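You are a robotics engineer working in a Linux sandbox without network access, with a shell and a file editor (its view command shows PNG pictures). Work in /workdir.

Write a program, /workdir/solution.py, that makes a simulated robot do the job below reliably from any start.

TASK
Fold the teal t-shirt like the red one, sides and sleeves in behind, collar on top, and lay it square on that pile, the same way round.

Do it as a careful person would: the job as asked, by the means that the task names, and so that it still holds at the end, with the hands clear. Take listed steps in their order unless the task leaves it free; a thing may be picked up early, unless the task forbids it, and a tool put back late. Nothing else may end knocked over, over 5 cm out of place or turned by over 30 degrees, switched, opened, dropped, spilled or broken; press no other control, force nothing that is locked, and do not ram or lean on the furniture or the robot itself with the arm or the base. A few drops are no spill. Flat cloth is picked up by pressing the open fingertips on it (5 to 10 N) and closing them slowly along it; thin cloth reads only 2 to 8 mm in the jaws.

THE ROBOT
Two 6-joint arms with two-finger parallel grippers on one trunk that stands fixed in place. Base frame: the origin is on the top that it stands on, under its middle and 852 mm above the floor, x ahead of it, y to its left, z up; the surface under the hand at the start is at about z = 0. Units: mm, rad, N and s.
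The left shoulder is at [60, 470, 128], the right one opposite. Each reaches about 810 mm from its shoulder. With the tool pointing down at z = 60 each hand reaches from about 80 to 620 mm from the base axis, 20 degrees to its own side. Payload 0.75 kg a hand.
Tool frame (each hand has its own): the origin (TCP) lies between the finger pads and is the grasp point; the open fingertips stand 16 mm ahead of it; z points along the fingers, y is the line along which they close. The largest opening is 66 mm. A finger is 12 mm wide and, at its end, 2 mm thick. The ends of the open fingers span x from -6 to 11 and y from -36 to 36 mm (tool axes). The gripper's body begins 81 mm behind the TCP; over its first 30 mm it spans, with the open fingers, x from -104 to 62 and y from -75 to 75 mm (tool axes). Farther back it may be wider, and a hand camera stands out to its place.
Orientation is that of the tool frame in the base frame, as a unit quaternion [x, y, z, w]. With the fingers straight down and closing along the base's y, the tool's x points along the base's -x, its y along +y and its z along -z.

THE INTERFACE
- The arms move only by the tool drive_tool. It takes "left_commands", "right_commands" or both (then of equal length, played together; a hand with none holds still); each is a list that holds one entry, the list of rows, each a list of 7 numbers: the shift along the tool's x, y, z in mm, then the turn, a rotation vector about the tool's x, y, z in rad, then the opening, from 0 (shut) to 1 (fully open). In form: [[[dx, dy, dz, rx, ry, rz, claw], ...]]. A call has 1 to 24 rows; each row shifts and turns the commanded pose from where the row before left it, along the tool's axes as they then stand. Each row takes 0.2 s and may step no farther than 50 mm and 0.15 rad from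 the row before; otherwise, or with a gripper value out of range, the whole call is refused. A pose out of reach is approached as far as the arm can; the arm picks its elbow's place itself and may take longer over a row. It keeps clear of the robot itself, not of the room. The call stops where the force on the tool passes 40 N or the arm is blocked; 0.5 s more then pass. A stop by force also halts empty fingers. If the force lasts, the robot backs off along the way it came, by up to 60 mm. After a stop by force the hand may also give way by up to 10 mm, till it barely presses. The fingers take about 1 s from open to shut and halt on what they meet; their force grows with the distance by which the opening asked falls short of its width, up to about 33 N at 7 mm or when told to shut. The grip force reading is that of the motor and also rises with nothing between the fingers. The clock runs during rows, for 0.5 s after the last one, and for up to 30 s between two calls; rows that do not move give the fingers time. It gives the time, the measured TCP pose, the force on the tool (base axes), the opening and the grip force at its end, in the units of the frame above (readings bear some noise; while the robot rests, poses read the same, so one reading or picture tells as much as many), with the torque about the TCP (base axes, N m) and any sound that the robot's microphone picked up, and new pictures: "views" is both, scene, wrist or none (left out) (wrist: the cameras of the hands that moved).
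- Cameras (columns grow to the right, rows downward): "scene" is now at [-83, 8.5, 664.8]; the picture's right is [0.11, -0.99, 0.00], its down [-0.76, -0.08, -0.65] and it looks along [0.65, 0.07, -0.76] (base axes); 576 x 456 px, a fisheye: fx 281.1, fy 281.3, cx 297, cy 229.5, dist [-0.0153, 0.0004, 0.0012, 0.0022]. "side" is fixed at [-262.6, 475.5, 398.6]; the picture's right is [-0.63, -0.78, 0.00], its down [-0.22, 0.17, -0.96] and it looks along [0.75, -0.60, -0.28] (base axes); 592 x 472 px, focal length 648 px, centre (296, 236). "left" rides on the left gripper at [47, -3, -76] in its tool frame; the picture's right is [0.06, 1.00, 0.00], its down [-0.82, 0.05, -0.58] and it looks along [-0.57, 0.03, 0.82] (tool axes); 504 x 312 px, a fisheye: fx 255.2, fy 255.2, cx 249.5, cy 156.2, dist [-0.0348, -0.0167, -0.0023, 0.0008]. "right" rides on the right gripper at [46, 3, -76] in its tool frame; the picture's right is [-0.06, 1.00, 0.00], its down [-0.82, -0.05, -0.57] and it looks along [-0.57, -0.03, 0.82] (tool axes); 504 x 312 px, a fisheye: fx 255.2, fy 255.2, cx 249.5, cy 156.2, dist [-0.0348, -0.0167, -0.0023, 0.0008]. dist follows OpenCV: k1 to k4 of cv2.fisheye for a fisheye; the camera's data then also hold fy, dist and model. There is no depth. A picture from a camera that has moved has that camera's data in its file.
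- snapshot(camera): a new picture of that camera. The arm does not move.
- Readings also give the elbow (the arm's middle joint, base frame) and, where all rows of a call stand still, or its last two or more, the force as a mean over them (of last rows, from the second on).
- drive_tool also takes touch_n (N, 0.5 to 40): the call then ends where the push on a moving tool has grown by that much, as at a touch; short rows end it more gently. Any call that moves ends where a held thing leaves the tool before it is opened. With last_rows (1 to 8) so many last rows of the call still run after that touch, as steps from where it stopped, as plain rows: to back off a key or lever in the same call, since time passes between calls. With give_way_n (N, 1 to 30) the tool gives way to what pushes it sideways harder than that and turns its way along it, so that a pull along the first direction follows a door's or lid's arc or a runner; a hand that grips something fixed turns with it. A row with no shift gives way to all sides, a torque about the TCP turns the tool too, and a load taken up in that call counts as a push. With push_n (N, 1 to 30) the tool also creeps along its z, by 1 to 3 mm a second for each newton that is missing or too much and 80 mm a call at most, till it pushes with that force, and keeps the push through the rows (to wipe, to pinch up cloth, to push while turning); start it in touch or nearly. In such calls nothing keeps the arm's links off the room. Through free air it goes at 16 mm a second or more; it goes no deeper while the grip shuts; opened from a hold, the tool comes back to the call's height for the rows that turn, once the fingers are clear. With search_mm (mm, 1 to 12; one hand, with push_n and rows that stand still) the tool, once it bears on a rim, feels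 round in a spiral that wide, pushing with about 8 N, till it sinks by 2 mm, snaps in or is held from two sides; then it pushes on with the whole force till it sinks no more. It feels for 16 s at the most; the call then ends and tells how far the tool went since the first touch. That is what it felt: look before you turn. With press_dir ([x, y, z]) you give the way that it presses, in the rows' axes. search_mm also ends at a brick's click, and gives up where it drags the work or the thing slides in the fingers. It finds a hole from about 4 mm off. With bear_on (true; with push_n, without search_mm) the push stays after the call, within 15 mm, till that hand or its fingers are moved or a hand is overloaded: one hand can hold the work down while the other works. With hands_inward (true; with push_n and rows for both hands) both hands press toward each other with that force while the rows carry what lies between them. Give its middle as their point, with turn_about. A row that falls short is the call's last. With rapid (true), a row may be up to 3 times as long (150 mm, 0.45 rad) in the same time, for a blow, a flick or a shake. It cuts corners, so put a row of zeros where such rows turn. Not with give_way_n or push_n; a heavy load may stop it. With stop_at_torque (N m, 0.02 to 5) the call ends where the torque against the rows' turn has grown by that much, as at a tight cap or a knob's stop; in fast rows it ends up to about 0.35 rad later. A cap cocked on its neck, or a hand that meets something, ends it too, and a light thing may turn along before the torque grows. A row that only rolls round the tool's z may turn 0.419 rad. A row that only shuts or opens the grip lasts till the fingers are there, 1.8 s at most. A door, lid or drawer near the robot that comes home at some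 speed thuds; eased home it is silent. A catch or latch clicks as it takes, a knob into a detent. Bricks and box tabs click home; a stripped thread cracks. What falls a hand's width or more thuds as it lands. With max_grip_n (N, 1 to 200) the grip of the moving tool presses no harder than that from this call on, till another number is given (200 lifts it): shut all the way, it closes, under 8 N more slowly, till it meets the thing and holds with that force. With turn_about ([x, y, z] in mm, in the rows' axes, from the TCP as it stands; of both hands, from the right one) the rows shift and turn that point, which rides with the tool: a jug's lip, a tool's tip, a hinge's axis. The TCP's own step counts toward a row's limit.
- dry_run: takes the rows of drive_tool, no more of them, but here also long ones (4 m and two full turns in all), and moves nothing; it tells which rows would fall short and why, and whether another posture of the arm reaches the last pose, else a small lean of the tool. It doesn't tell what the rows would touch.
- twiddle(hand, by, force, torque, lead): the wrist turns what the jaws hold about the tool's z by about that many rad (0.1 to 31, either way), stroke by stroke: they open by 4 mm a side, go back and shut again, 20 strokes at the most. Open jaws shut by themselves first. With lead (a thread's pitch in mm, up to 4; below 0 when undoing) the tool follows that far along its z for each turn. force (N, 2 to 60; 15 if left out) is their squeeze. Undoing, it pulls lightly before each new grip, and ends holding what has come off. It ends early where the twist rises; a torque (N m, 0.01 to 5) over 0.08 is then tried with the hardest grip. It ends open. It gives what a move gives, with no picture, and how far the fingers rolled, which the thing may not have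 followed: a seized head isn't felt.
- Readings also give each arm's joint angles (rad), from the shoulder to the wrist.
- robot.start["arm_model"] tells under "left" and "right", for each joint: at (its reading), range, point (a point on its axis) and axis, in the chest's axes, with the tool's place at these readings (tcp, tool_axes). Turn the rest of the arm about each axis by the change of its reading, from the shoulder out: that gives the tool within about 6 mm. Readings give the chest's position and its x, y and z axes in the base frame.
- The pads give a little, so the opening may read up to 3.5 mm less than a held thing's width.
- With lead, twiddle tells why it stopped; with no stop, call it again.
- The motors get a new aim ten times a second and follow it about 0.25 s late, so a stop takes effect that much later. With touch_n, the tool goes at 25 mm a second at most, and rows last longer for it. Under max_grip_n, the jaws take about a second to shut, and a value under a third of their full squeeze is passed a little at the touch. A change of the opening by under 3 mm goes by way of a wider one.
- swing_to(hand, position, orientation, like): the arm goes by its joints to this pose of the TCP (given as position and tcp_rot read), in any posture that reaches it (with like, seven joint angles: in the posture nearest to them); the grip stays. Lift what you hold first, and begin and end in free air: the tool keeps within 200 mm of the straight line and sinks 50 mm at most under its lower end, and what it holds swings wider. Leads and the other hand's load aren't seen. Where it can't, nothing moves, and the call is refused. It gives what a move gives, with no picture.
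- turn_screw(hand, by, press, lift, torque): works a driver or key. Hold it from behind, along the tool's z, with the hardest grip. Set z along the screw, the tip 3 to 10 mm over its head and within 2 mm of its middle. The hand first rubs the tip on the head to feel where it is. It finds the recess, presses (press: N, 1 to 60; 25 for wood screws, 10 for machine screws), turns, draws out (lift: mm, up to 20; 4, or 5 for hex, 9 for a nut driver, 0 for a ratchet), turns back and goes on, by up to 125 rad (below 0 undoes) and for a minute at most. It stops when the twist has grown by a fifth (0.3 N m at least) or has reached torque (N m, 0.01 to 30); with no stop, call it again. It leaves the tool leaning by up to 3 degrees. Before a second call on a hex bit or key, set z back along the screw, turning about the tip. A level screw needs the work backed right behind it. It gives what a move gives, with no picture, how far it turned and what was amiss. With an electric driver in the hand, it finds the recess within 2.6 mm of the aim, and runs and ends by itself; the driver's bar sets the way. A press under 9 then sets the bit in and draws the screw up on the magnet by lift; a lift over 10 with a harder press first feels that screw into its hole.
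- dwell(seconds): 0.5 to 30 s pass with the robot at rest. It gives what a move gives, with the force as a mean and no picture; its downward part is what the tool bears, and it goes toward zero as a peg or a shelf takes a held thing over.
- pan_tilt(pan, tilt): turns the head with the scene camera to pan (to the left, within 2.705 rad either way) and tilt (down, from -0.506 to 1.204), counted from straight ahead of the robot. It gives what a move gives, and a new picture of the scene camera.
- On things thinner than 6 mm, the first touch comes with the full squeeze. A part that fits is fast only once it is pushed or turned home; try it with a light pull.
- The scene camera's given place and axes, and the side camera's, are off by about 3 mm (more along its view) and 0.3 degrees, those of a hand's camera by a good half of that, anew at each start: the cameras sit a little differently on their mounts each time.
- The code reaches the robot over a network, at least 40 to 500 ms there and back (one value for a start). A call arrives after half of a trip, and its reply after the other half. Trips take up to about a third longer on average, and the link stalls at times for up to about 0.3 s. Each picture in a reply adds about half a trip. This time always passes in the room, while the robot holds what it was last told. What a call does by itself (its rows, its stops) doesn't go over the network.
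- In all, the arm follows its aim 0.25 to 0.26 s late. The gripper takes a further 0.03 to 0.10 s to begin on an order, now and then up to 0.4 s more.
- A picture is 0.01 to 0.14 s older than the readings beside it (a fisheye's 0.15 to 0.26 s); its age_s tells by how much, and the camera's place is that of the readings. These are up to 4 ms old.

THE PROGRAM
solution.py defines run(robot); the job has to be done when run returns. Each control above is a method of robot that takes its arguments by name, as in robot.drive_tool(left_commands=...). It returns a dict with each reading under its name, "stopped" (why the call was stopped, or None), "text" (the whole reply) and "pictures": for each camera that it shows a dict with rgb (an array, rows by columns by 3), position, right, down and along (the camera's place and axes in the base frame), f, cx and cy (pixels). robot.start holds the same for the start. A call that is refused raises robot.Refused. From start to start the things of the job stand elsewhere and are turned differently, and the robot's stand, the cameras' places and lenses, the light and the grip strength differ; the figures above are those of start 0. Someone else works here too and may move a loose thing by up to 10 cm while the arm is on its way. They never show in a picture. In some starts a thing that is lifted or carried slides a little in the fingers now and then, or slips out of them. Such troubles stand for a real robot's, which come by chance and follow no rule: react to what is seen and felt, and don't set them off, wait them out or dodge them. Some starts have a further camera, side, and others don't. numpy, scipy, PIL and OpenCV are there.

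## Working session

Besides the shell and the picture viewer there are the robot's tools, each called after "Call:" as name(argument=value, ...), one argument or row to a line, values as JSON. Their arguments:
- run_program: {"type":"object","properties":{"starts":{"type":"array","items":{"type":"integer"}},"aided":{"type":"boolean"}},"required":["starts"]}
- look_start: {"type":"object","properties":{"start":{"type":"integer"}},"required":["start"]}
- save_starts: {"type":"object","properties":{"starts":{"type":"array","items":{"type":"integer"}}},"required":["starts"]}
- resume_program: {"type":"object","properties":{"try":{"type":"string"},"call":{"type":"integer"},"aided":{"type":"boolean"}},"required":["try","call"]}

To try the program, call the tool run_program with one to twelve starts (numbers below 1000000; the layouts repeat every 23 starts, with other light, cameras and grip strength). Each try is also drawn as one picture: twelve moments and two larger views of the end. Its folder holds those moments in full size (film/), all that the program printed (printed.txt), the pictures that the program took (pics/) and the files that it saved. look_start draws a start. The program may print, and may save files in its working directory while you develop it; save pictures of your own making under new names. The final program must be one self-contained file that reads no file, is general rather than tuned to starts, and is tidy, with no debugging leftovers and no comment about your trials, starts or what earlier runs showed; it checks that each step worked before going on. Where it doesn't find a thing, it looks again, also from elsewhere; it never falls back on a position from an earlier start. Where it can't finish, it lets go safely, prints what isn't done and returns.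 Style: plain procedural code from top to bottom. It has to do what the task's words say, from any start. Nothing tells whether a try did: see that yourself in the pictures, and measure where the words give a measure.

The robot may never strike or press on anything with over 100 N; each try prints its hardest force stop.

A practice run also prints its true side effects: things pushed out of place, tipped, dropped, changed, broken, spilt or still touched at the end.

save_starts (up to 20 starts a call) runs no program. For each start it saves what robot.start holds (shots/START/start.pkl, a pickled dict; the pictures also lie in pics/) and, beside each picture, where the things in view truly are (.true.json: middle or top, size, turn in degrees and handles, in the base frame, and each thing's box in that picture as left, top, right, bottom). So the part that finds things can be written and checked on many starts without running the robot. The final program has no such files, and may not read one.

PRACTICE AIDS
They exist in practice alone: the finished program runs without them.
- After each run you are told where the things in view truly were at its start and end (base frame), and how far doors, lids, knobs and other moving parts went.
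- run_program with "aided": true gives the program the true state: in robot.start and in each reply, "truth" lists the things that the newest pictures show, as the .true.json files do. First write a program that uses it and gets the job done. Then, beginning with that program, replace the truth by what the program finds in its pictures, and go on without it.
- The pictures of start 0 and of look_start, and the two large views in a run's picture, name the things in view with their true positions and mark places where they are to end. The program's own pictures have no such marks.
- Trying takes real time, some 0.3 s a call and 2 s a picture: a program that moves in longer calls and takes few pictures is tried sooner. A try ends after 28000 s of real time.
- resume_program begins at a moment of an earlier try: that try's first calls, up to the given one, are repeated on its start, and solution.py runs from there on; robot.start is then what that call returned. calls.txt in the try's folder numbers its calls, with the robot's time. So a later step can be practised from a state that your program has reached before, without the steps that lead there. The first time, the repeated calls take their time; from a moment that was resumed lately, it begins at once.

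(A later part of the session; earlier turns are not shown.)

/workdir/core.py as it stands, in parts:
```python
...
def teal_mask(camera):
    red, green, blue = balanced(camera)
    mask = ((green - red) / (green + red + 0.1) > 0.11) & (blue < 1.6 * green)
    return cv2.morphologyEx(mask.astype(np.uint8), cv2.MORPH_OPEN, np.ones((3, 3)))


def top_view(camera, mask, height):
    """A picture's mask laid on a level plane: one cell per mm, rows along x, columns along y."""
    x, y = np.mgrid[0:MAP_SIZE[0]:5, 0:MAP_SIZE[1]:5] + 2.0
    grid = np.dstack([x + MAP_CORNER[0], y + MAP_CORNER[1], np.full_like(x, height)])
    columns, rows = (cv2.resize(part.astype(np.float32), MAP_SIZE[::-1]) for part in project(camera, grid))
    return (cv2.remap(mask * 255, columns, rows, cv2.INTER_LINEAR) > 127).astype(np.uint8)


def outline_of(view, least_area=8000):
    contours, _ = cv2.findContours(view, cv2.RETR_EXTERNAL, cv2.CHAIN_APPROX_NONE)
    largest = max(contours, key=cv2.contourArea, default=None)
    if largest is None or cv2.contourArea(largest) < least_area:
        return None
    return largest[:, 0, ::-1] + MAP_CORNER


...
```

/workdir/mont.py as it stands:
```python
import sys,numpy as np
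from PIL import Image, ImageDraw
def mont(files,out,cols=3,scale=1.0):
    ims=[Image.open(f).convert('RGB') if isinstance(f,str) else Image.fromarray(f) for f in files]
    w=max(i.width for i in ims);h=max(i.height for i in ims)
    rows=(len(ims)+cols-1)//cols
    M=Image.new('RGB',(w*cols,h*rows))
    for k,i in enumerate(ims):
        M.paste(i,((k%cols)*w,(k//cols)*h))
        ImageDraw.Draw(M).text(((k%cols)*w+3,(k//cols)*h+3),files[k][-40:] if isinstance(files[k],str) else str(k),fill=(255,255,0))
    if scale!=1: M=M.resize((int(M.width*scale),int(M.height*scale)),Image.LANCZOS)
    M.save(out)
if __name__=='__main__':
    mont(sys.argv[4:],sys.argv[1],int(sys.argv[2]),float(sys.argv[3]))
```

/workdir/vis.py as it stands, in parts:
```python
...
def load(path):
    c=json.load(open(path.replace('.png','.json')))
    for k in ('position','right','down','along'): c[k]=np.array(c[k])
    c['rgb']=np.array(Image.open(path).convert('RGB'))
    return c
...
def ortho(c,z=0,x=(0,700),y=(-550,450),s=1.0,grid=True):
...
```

```bash
cd /workdir; cat runs/006_start0/log.txt; ls runs/006_start0/pics/*.png | xargs -n1 basename | tr '\n' ' '; ls -l --time-style=full-iso runs/006*/log.txt
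```

```text
4 calibrate/look | l [300 400 230] e[ 2 -2 -2] F[10 -4  7] w40.0 | r [ 300 -400  230] e[ 2 -1 -1] F[11  4  4] w40.5 
8 run/calibrate | l [343 297 220] e[-3  3  1] F[-10   7  -6] w66.0 | r [230  50 150] e[-1  0  4] F[ 0 -2  2] w66.0 
12 run/calibrate | l [413 267 120] e[-4  0  2] F[-12   5  -1] w66.0 | r [353 -10 170] e[ 0  1 -3] F[ -8 -12  -9] w66.0 
17 run/calibrate | l [233 237 130] e[ 1 -2 -3] F[  8 -10   0] w66.0 | r [ 253 -123  140] e[ 1  0 -6] F[ 8 14  2] w66.0 
22 run/calibrate | l [353  30 170] e[1 0 1] F[-15  23 -10] w66.0 | r [ 403 -263  160] e[-2  0  4] F[-11  -7  -5] w66.0 
25 run/calibrate | l [230 -40 150] e[2 1 2] F[-8 25 -8] w66.0 | r [ 343 -313  240] e[ 2  0 -5] F[9 5 0] w66.0 
31 run/look | l [300 400 230] e[ 2  0 -2] F[10 -4  5] w40.4 | r [ 300 -400  230] e[ 0 -1 -1] F[11  2  6] w40.5 
{'hem': array([143.77,  44.85]), 'up': array([0.99, 0.11]), 'length': 397.6748275631874, 'span': 470.45063978573705, 'lopsided': 1.1041455953298536, 'width': 298.85853861843094, 'cuff': 298.74565137565344}
SAVED s0 at 30.7
35 side_fold/pinch | r [ 448 -144   90] e[0 0 6] F[-11  -9  -3] w34.0 | l [182 -97  90] e[4 1 0] F[-6 28 -6] w34.4 
36 side_fold/pinch | r [ 448 -144   23] e[ 1  1 10] F[2 2 6] w34.0 | l [182 -97  23] e[3 3 1] F[-5 23 -1] w34.4 
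38 side_fold/pinch | r [ 448 -144   -2] e[-1  0  6] F[ 6  4 13] w33.7 | l [182 -97  -2] e[3 2 2] F[  6 -22  15] w34.7 
40 side_fold/pinch | r [ 446 -129   -2] e[ 1 -3  7] F[-12 -12   9] w2.1 | l [180 -82  -6] e[ 3 -5  6] F[  5 -24  17] w2.4 
43 run/side_fold | r [433 -15 107] e[-2 -2  4] F[-15 -16  -5] w2.1 | l [176 -44  42] e[  2   2 -15] F[  4 -19  -3] w2.4 
46 run/side_fold | r [420  99  17] e[ 2 -1  7] F[-3 -4  5] w2.0 | l [172  -7  11] e[ 2  0 -8] F[  5 -11  -4] w2.3 
48 run/side_fold | r [416 139  80] e[  0  -3 -24] F[16 25 -1] w23.5 | l [167  33  80] e[  0   4 -14] F[ -1   1 -10] w24.5 
53 run/look | l [300 400 230] e[-1  1  0] F[-9  1 -8] w39.5 | r [ 300 -400  230] e[ 1  2 -2] F[11  4  3] w39.1 
TRUTH {'own_corners': [[148.0, 7.0, 16.0], [120.0, 181.0, 2.0], [412.0, 301.0, 2.0], [425.0, 126.0, 20.0]], 'neck': [518.0, 81.0, 2.0], 'top_z': 24.0, 'lies_open': 0.78}
SAVED s1 at 52.9
57 side_fold/pinch | l [394 290  90] e[-2  2  2] F[-11   6   0] w34.5 | r [148 174  90] e[ 1 -1  3] F[ -4 -28  -4] w26.5 
58 side_fold/pinch | l [394 290  23] e[ 3 -1  7] F[ 3 -2  6] w34.5 | r [148 174  23] e[ 2 -2  2] F[ -6 -25   0] w26.5 
61 side_fold/pinch | l [394 290  -2] e[ 1 -1  2] F[ 2 -2  6] w34.5 | r [148 174  -2] e[ 2 -1 10] F[ -2 -10  11] w25.5 
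63 side_fold/pinch | l [396 275  -6] e[0 4 5] F[-11  10  12] w1.8 | r [158 175   2] e[-7  0  6] F[ 2 21 16] w4.4 
66 run/side_fold | l [411 162 106] e[0 2 3] F[-12  12  -5] w1.7 | r [164 127  50] e[  0  -2 -18] F[ 6 20 -2] w4.3 
69 run/side_fold | l [426  49  17] e[2 1 5] F[-5  5  3] w1.7 | r [171  80  11] e[-1  3  4] F[ 3 11  2] w4.4 
72 run/side_fold | l [431   9  80] e[  1   3 -24] F[ 1 -1 -8] w23.7 | r [176  40  80] e[ -2  -4 -14] F[-1  2 -9] w24.0 
75 run/look | l [300 400 230] e[ 4  1 -1] F[11 -4  4] w39.7 | r [ 300 -400  230] e[-2  1 -4] F[ 0  0 -7] w40.0 
TRUTH {'own_corners': [[147.0, -5.0, 17.0], [155.0, 65.0, 28.0], [435.0, 44.0, 23.0], [411.0, 133.0, 17.0]], 'neck': [508.0, 99.0, 2.0], 'top_z': 36.0, 'lies_open': 0.5}
{'hem': array([144.01,  13.06]), 'up': array([0.97, 0.25]), 'widths': array([141.76, 146.49, 149.52, 151.86, 153.68, 155.69, 158.13, 157.28,
       158.24, 160.07, 160.44]), 'length': 388.517212203247, 'neck': 375.77319942606823}
SAVED s2 at 75.3
78 half_fold/pinch | l [140  51  90] e[3 7 0] F[-2 11  0] w36.1 | r [159 -33  90] e[ 0 -4  4] F[ -3 -11   1] w36.1 
80 half_fold/pinch | l [140  51  30] e[ 3 -2  6] F[ 1 -2  5] w36.1 | r [159 -33  30] e[ 0  3 11] F[1 2 6] w36.1 
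81 half_fold/pinch | l [140  51  -2] e[5 0 7] F[-4  4 14] w36.2 | r [159 -33  -2] e[ 0  2 12] F[ 0 -3 15] w35.8 
83 half_fold/pinch | l [156  55  -1] e[ 0 -3  6] F[-5 -6 14] w6.6 | r [174 -29   4] e[-2  0  7] F[-7 -8 11] w3.3 
86 run/half_fold | l [311  95 139] e[-2  2  1] F[-9  9 -4] w3.6 | r [331  11 140] e[-4 -2  6] F[-11 -12  -4] w3.2 
90 run/half_fold | l [466 135  25] e[-1 -1  4] F[-6  3  3] w3.6 | r [487  51  25] e[-3  0  5] F[-5 -4  4] w3.2 
93 run/half_fold | l [500 143  90] e[ -2   1 -19] F[-1  0 -8] w23.8 | r [521  60  90] e[ -4   0 -27] F[ 8  8 -6] w23.9 
97 run/look | l [300 400 230] e[ 4 -2 -2] F[11 -1  5] w40.8 | r [ 300 -400  230] e[ 0  2 -2] F[10  2  2] w39.8 
TRUTH {'own_corners': [[500.0, 92.0, 4.0], [472.0, 138.0, 8.0], [433.0, 46.0, 17.0], [408.0, 134.0, 14.0]], 'neck': [504.0, 102.0, 2.0], 'top_z': 47.0, 'lies_open': 0.27}
SAVED s3 at 97.1
packet [161.75 160.26 159.96 158.63 159.59 159.94 160.33 160.08 160.58 161.09
 160.04] 190.53053871626292
102 carry/pinch | r [340  64  90] e[0 0 6] F[2 2 4] w43.6 
103 carry/pinch | r [340  64  43] e[0 0 8] F[ -8 -12   1] w43.6 
105 carry/pinch | r [340  64  -2] e[ 2  1 11] F[-10 -16   9] w43.3 
108 carry/pinch | r [358  69   3] e[-4  2  5] F[ 0  3 12] w4.1 
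112 run/carry | r [328  29 240] e[  1   2 -16] F[ 1  0 -7] w4.0 
117 run/carry | r [ 355 -256  250] e[ 3  4 -4] F[12  8  6] w3.9 
118 run/carry | r [ 356 -267  250] e[ 3  4 -5] F[13  9  4] w3.8 
122 run/carry | r [ 186 -266  120] e[2 2 1] F[ 7 10  2] w3.8 
125 run/carry | r [ 139 -265   45] e[3 3 8] F[ 2  0 12] w3.8 
128 run/carry | r [ 104 -265  120] e[-1 -1 -4] F[  2   3 -10] w30.5 
131 run/look | l [300 400 230] e[ 2 -1 -2] F[2 0 0] w40.8 | r [ 300 -400  230] e[-3  1  2] F[-6 -2 -8] w40.5 
TRUTH {'own_corners': [[279.0, -200.0, 48.0], [288.0, -269.0, 46.0], [211.0, -213.0, 58.0], [222.0, -308.0, 55.0]], 'neck': [294.0, -248.0, 47.0], 'top_z': 94.0, 'lies_open': 0.25}
SAVED s4 at 130.7
000_left.png 000_right.png 000_scene.png 000_side.png 001_scene.png 002_scene.png 003_left.png 003_right.png 004_left.png 004_right.png 006_left.png 006_right.png 007_left.png 007_right.png 009_left.png 009_right.png 010_scene.png 014_left.png 014_right.png 015_left.png 015_right.png 016_scene.png 017_side.png 018_left.png 018_right.png 021_scene.png 025_left.png 025_right.png 026_left.png 026_right.png 027_scene.png 028_side.png 029_left.png 029_right.png 032_scene.png 033_side.png 036_left.png 036_right.png 038_left.png 038_right.png 039_scene.png 040_side.png 041_left.png 041_right.png 042_side.png 045_scene.png 046_side.png 050_right.png 051_right.png 053_scene.png 054_side.png 056_scene.png 057_side.png 058_scene.png 059_side.png 060_right.png 060_scene.png 061_side.png 063_scene.png 064_side.png -rw-r--r-- 1 agent agent 5677 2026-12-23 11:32:59.752590393 +0000 runs/006_start0/log.txt
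-rw-r--r-- 1 agent agent 5695 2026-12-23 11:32:47.641357664 +0000 runs/006_start18/log.txt
-rw-r--r-- 1 agent agent 5681 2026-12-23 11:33:02.752590258 +0000 runs/006_start7/log.txt
-rw-r--r-- 1 agent agent 5687 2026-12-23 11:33:50.005248486 +0000 runs/006_start9/log.txt
```

```bash
cd /workdir; cat > stages.py <<'E'
import sys,glob,pickle,os
from vis import *
import core
from mont import mont
def crop(c,z,half,s,cen=None):
    o=core.outline_of(core.top_view(c,core.teal_mask(c),z),2000)
    m=(o.min(0)+o.max(0))/2 if cen is None else cen
    im=ortho(c,z,x=(m[0]-half,m[0]+half),y=(m[1]-half,m[1]+half),s=s)
    return np.clip(im*(190/np.percentile(im[...,1],90)),0,255).astype(np.uint8)
if __name__=='__main__':
    ims=[]
    for d in sys.argv[1:]:
        for n,z,half in (('s1',5,250),('s2',7,250),('s3',12,150),('s4',50,150)):
            if os.path.exists(f'{d}/{n}.pkl'): 
                im=crop(pickle.load(open(f'{d}/{n}.pkl','rb'))[1]['scene'],z,half,190/half)
                cv2.putText(im,d[-12:],(30,370),0,.5,(0,0,0))
            else: im=np.zeros((380,380,3),np.uint8)
            ims.append(im)
    mont(ims,'m1.png',4)
E
python3 stages.py runs/006_start{0,7,9,18}; python3 mont.py m2.png 4 0.8 $(ls runs/006_start0/pics/*side.png | tail -11) $(ls runs/006_start7/pics/*side.png | tail -1)
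```

```text
(no output)
```

View /workdir/m1.png

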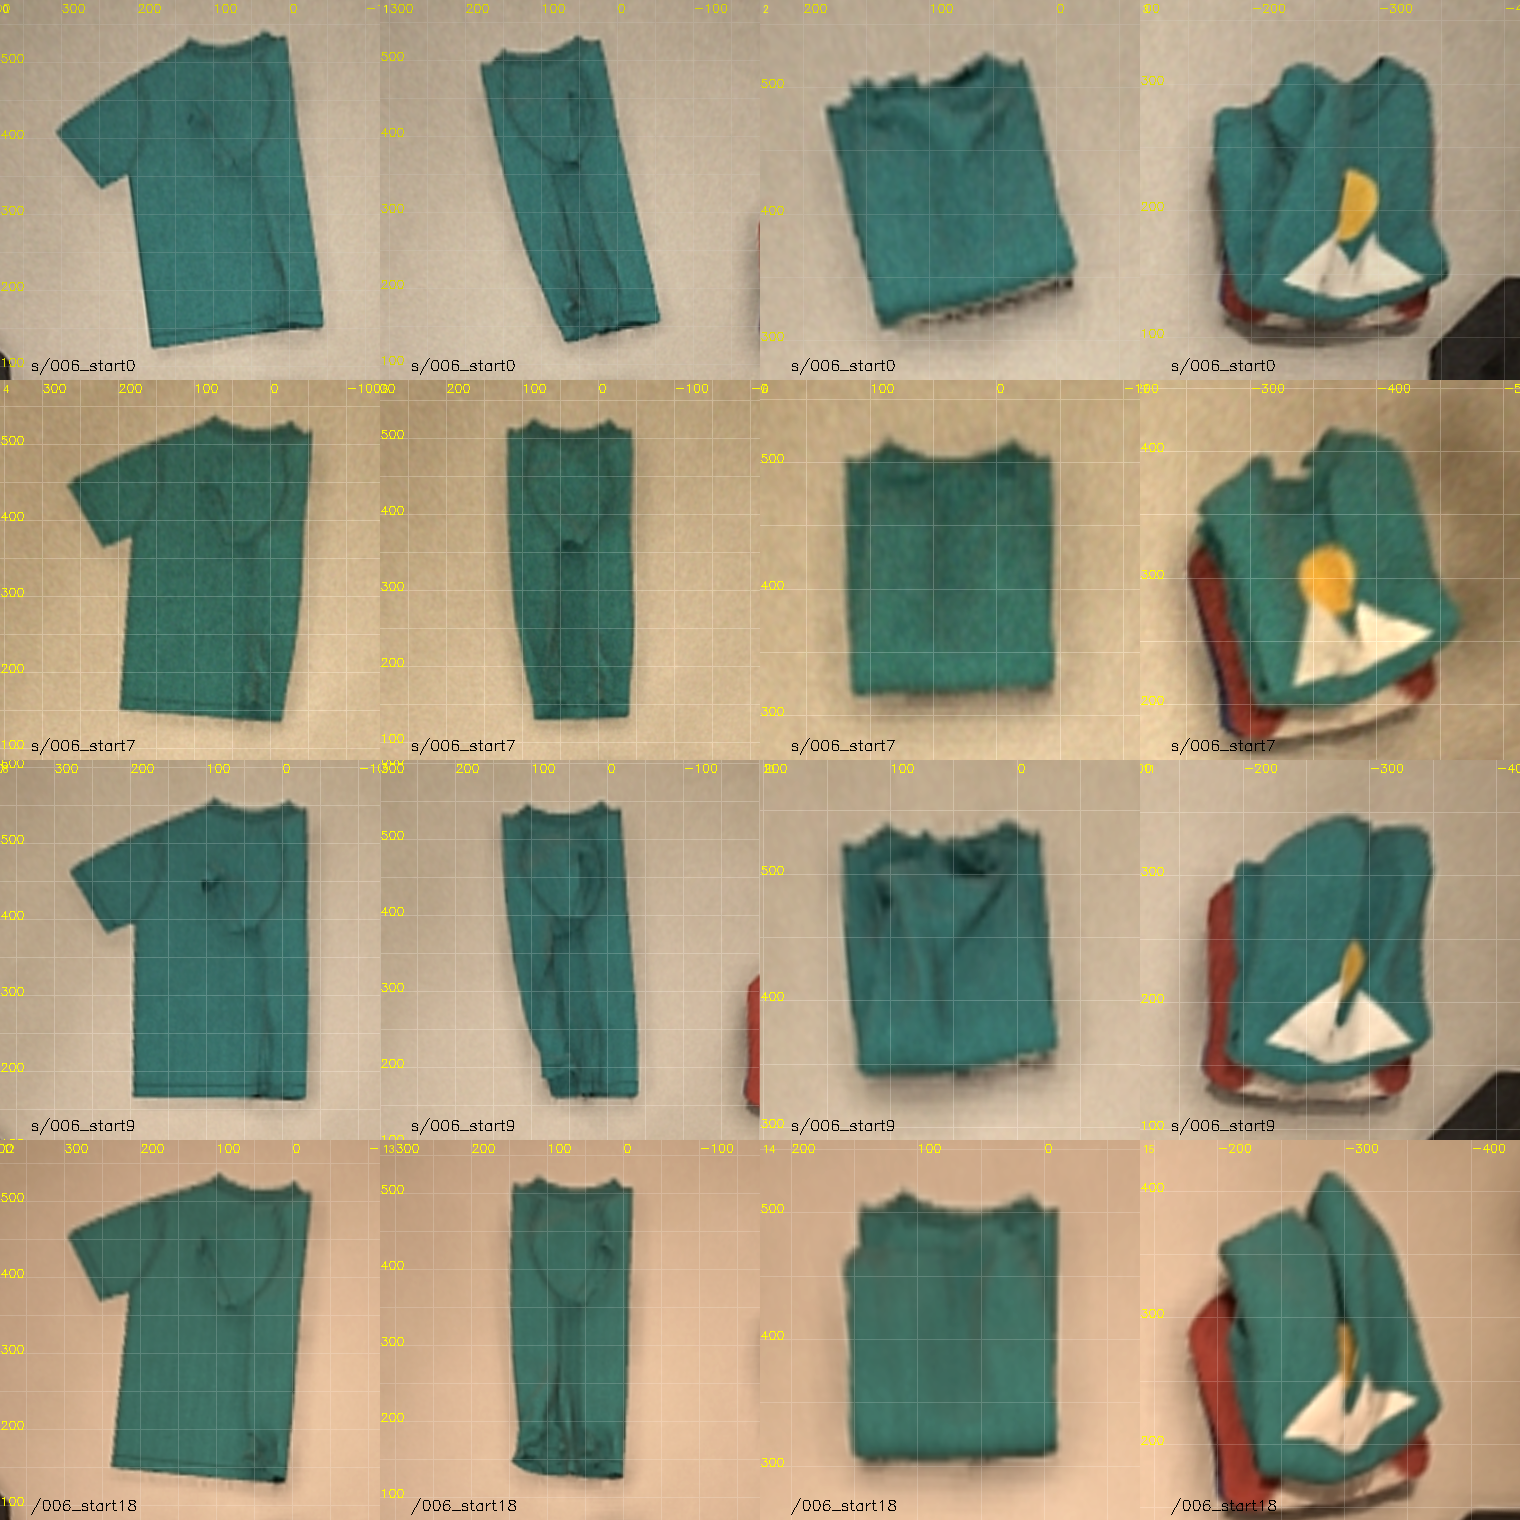

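View /workdir/m2.png

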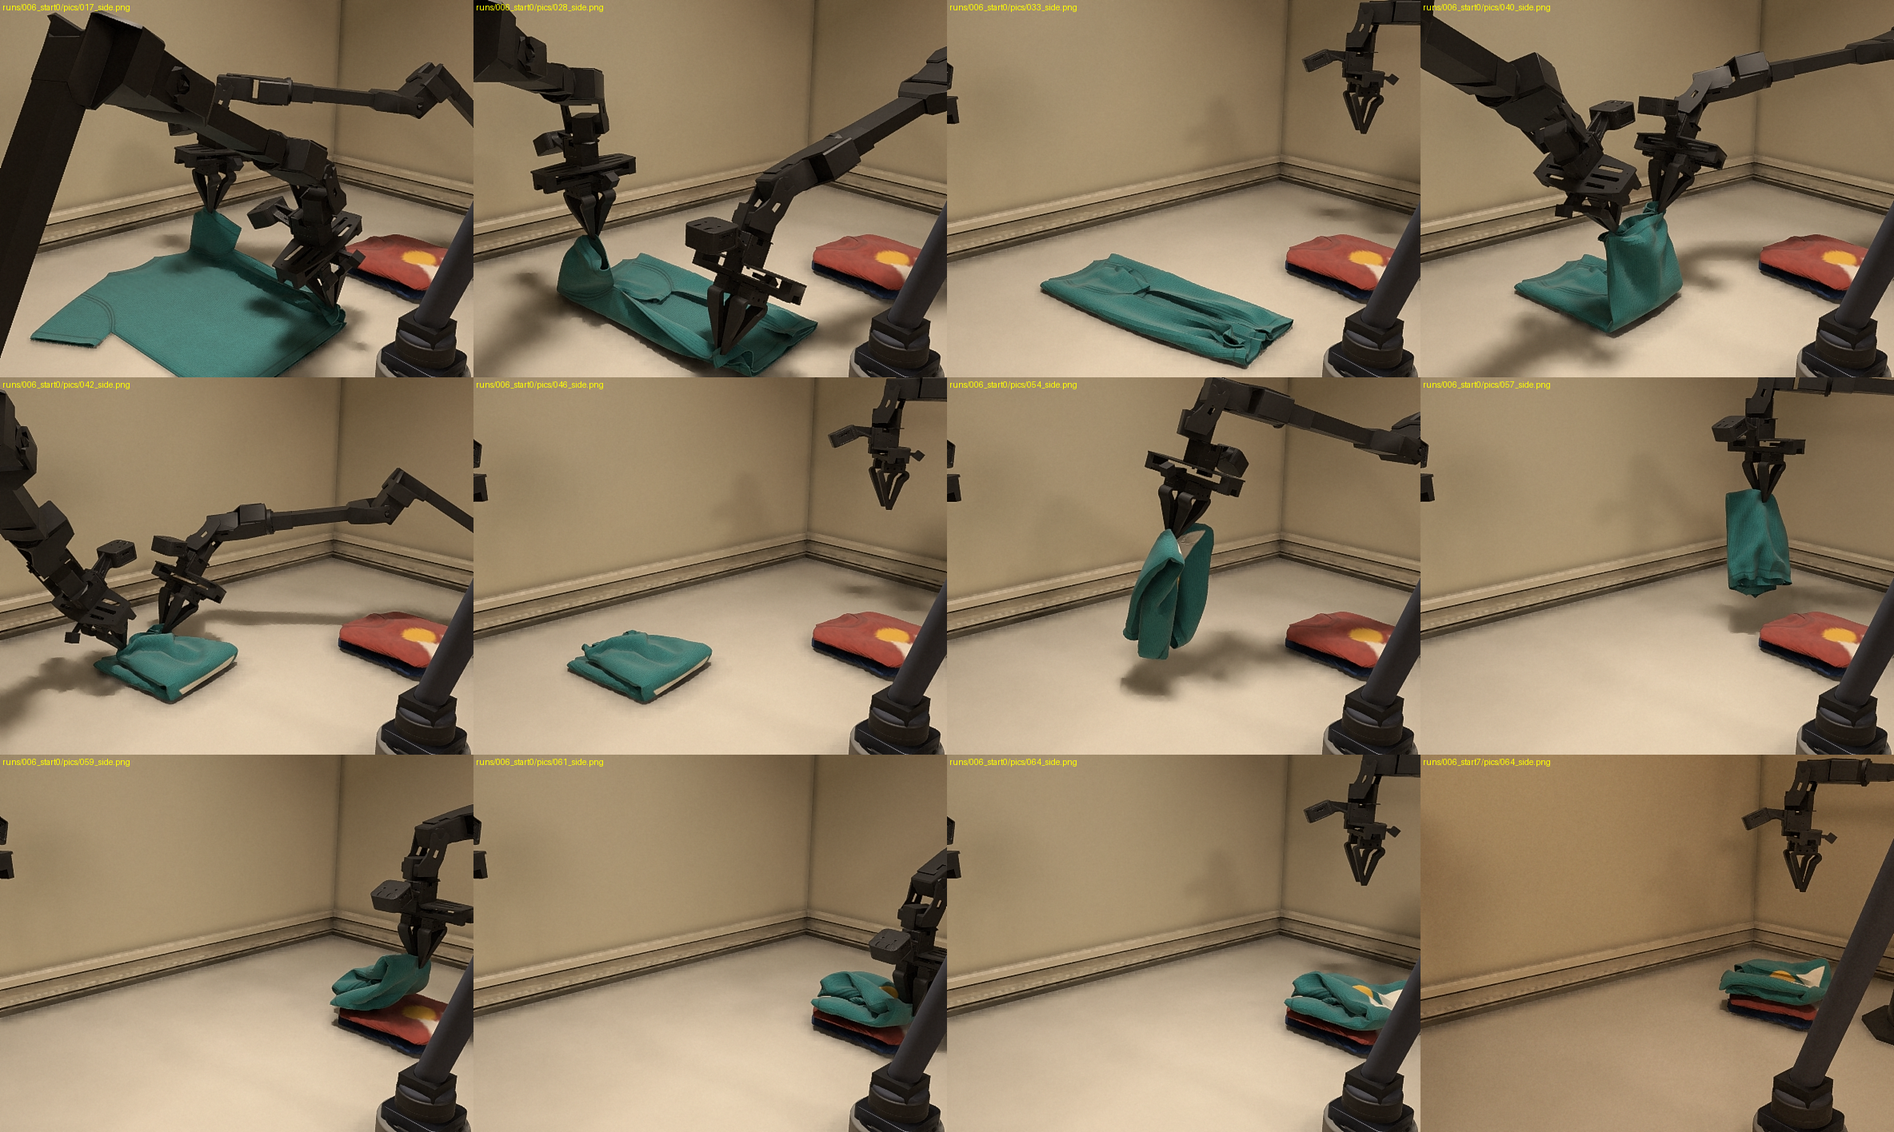

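```bash
cd /workdir; python3 -c "
from vis import *
from mont import mont
mont([ortho(load(f'shots/{i}/pics/000_scene.png'),2,x=(-200,800),y=(-800,700),s=0.25) for i in range(23)],'m1.png',5)"
```

```text
(no output)
```

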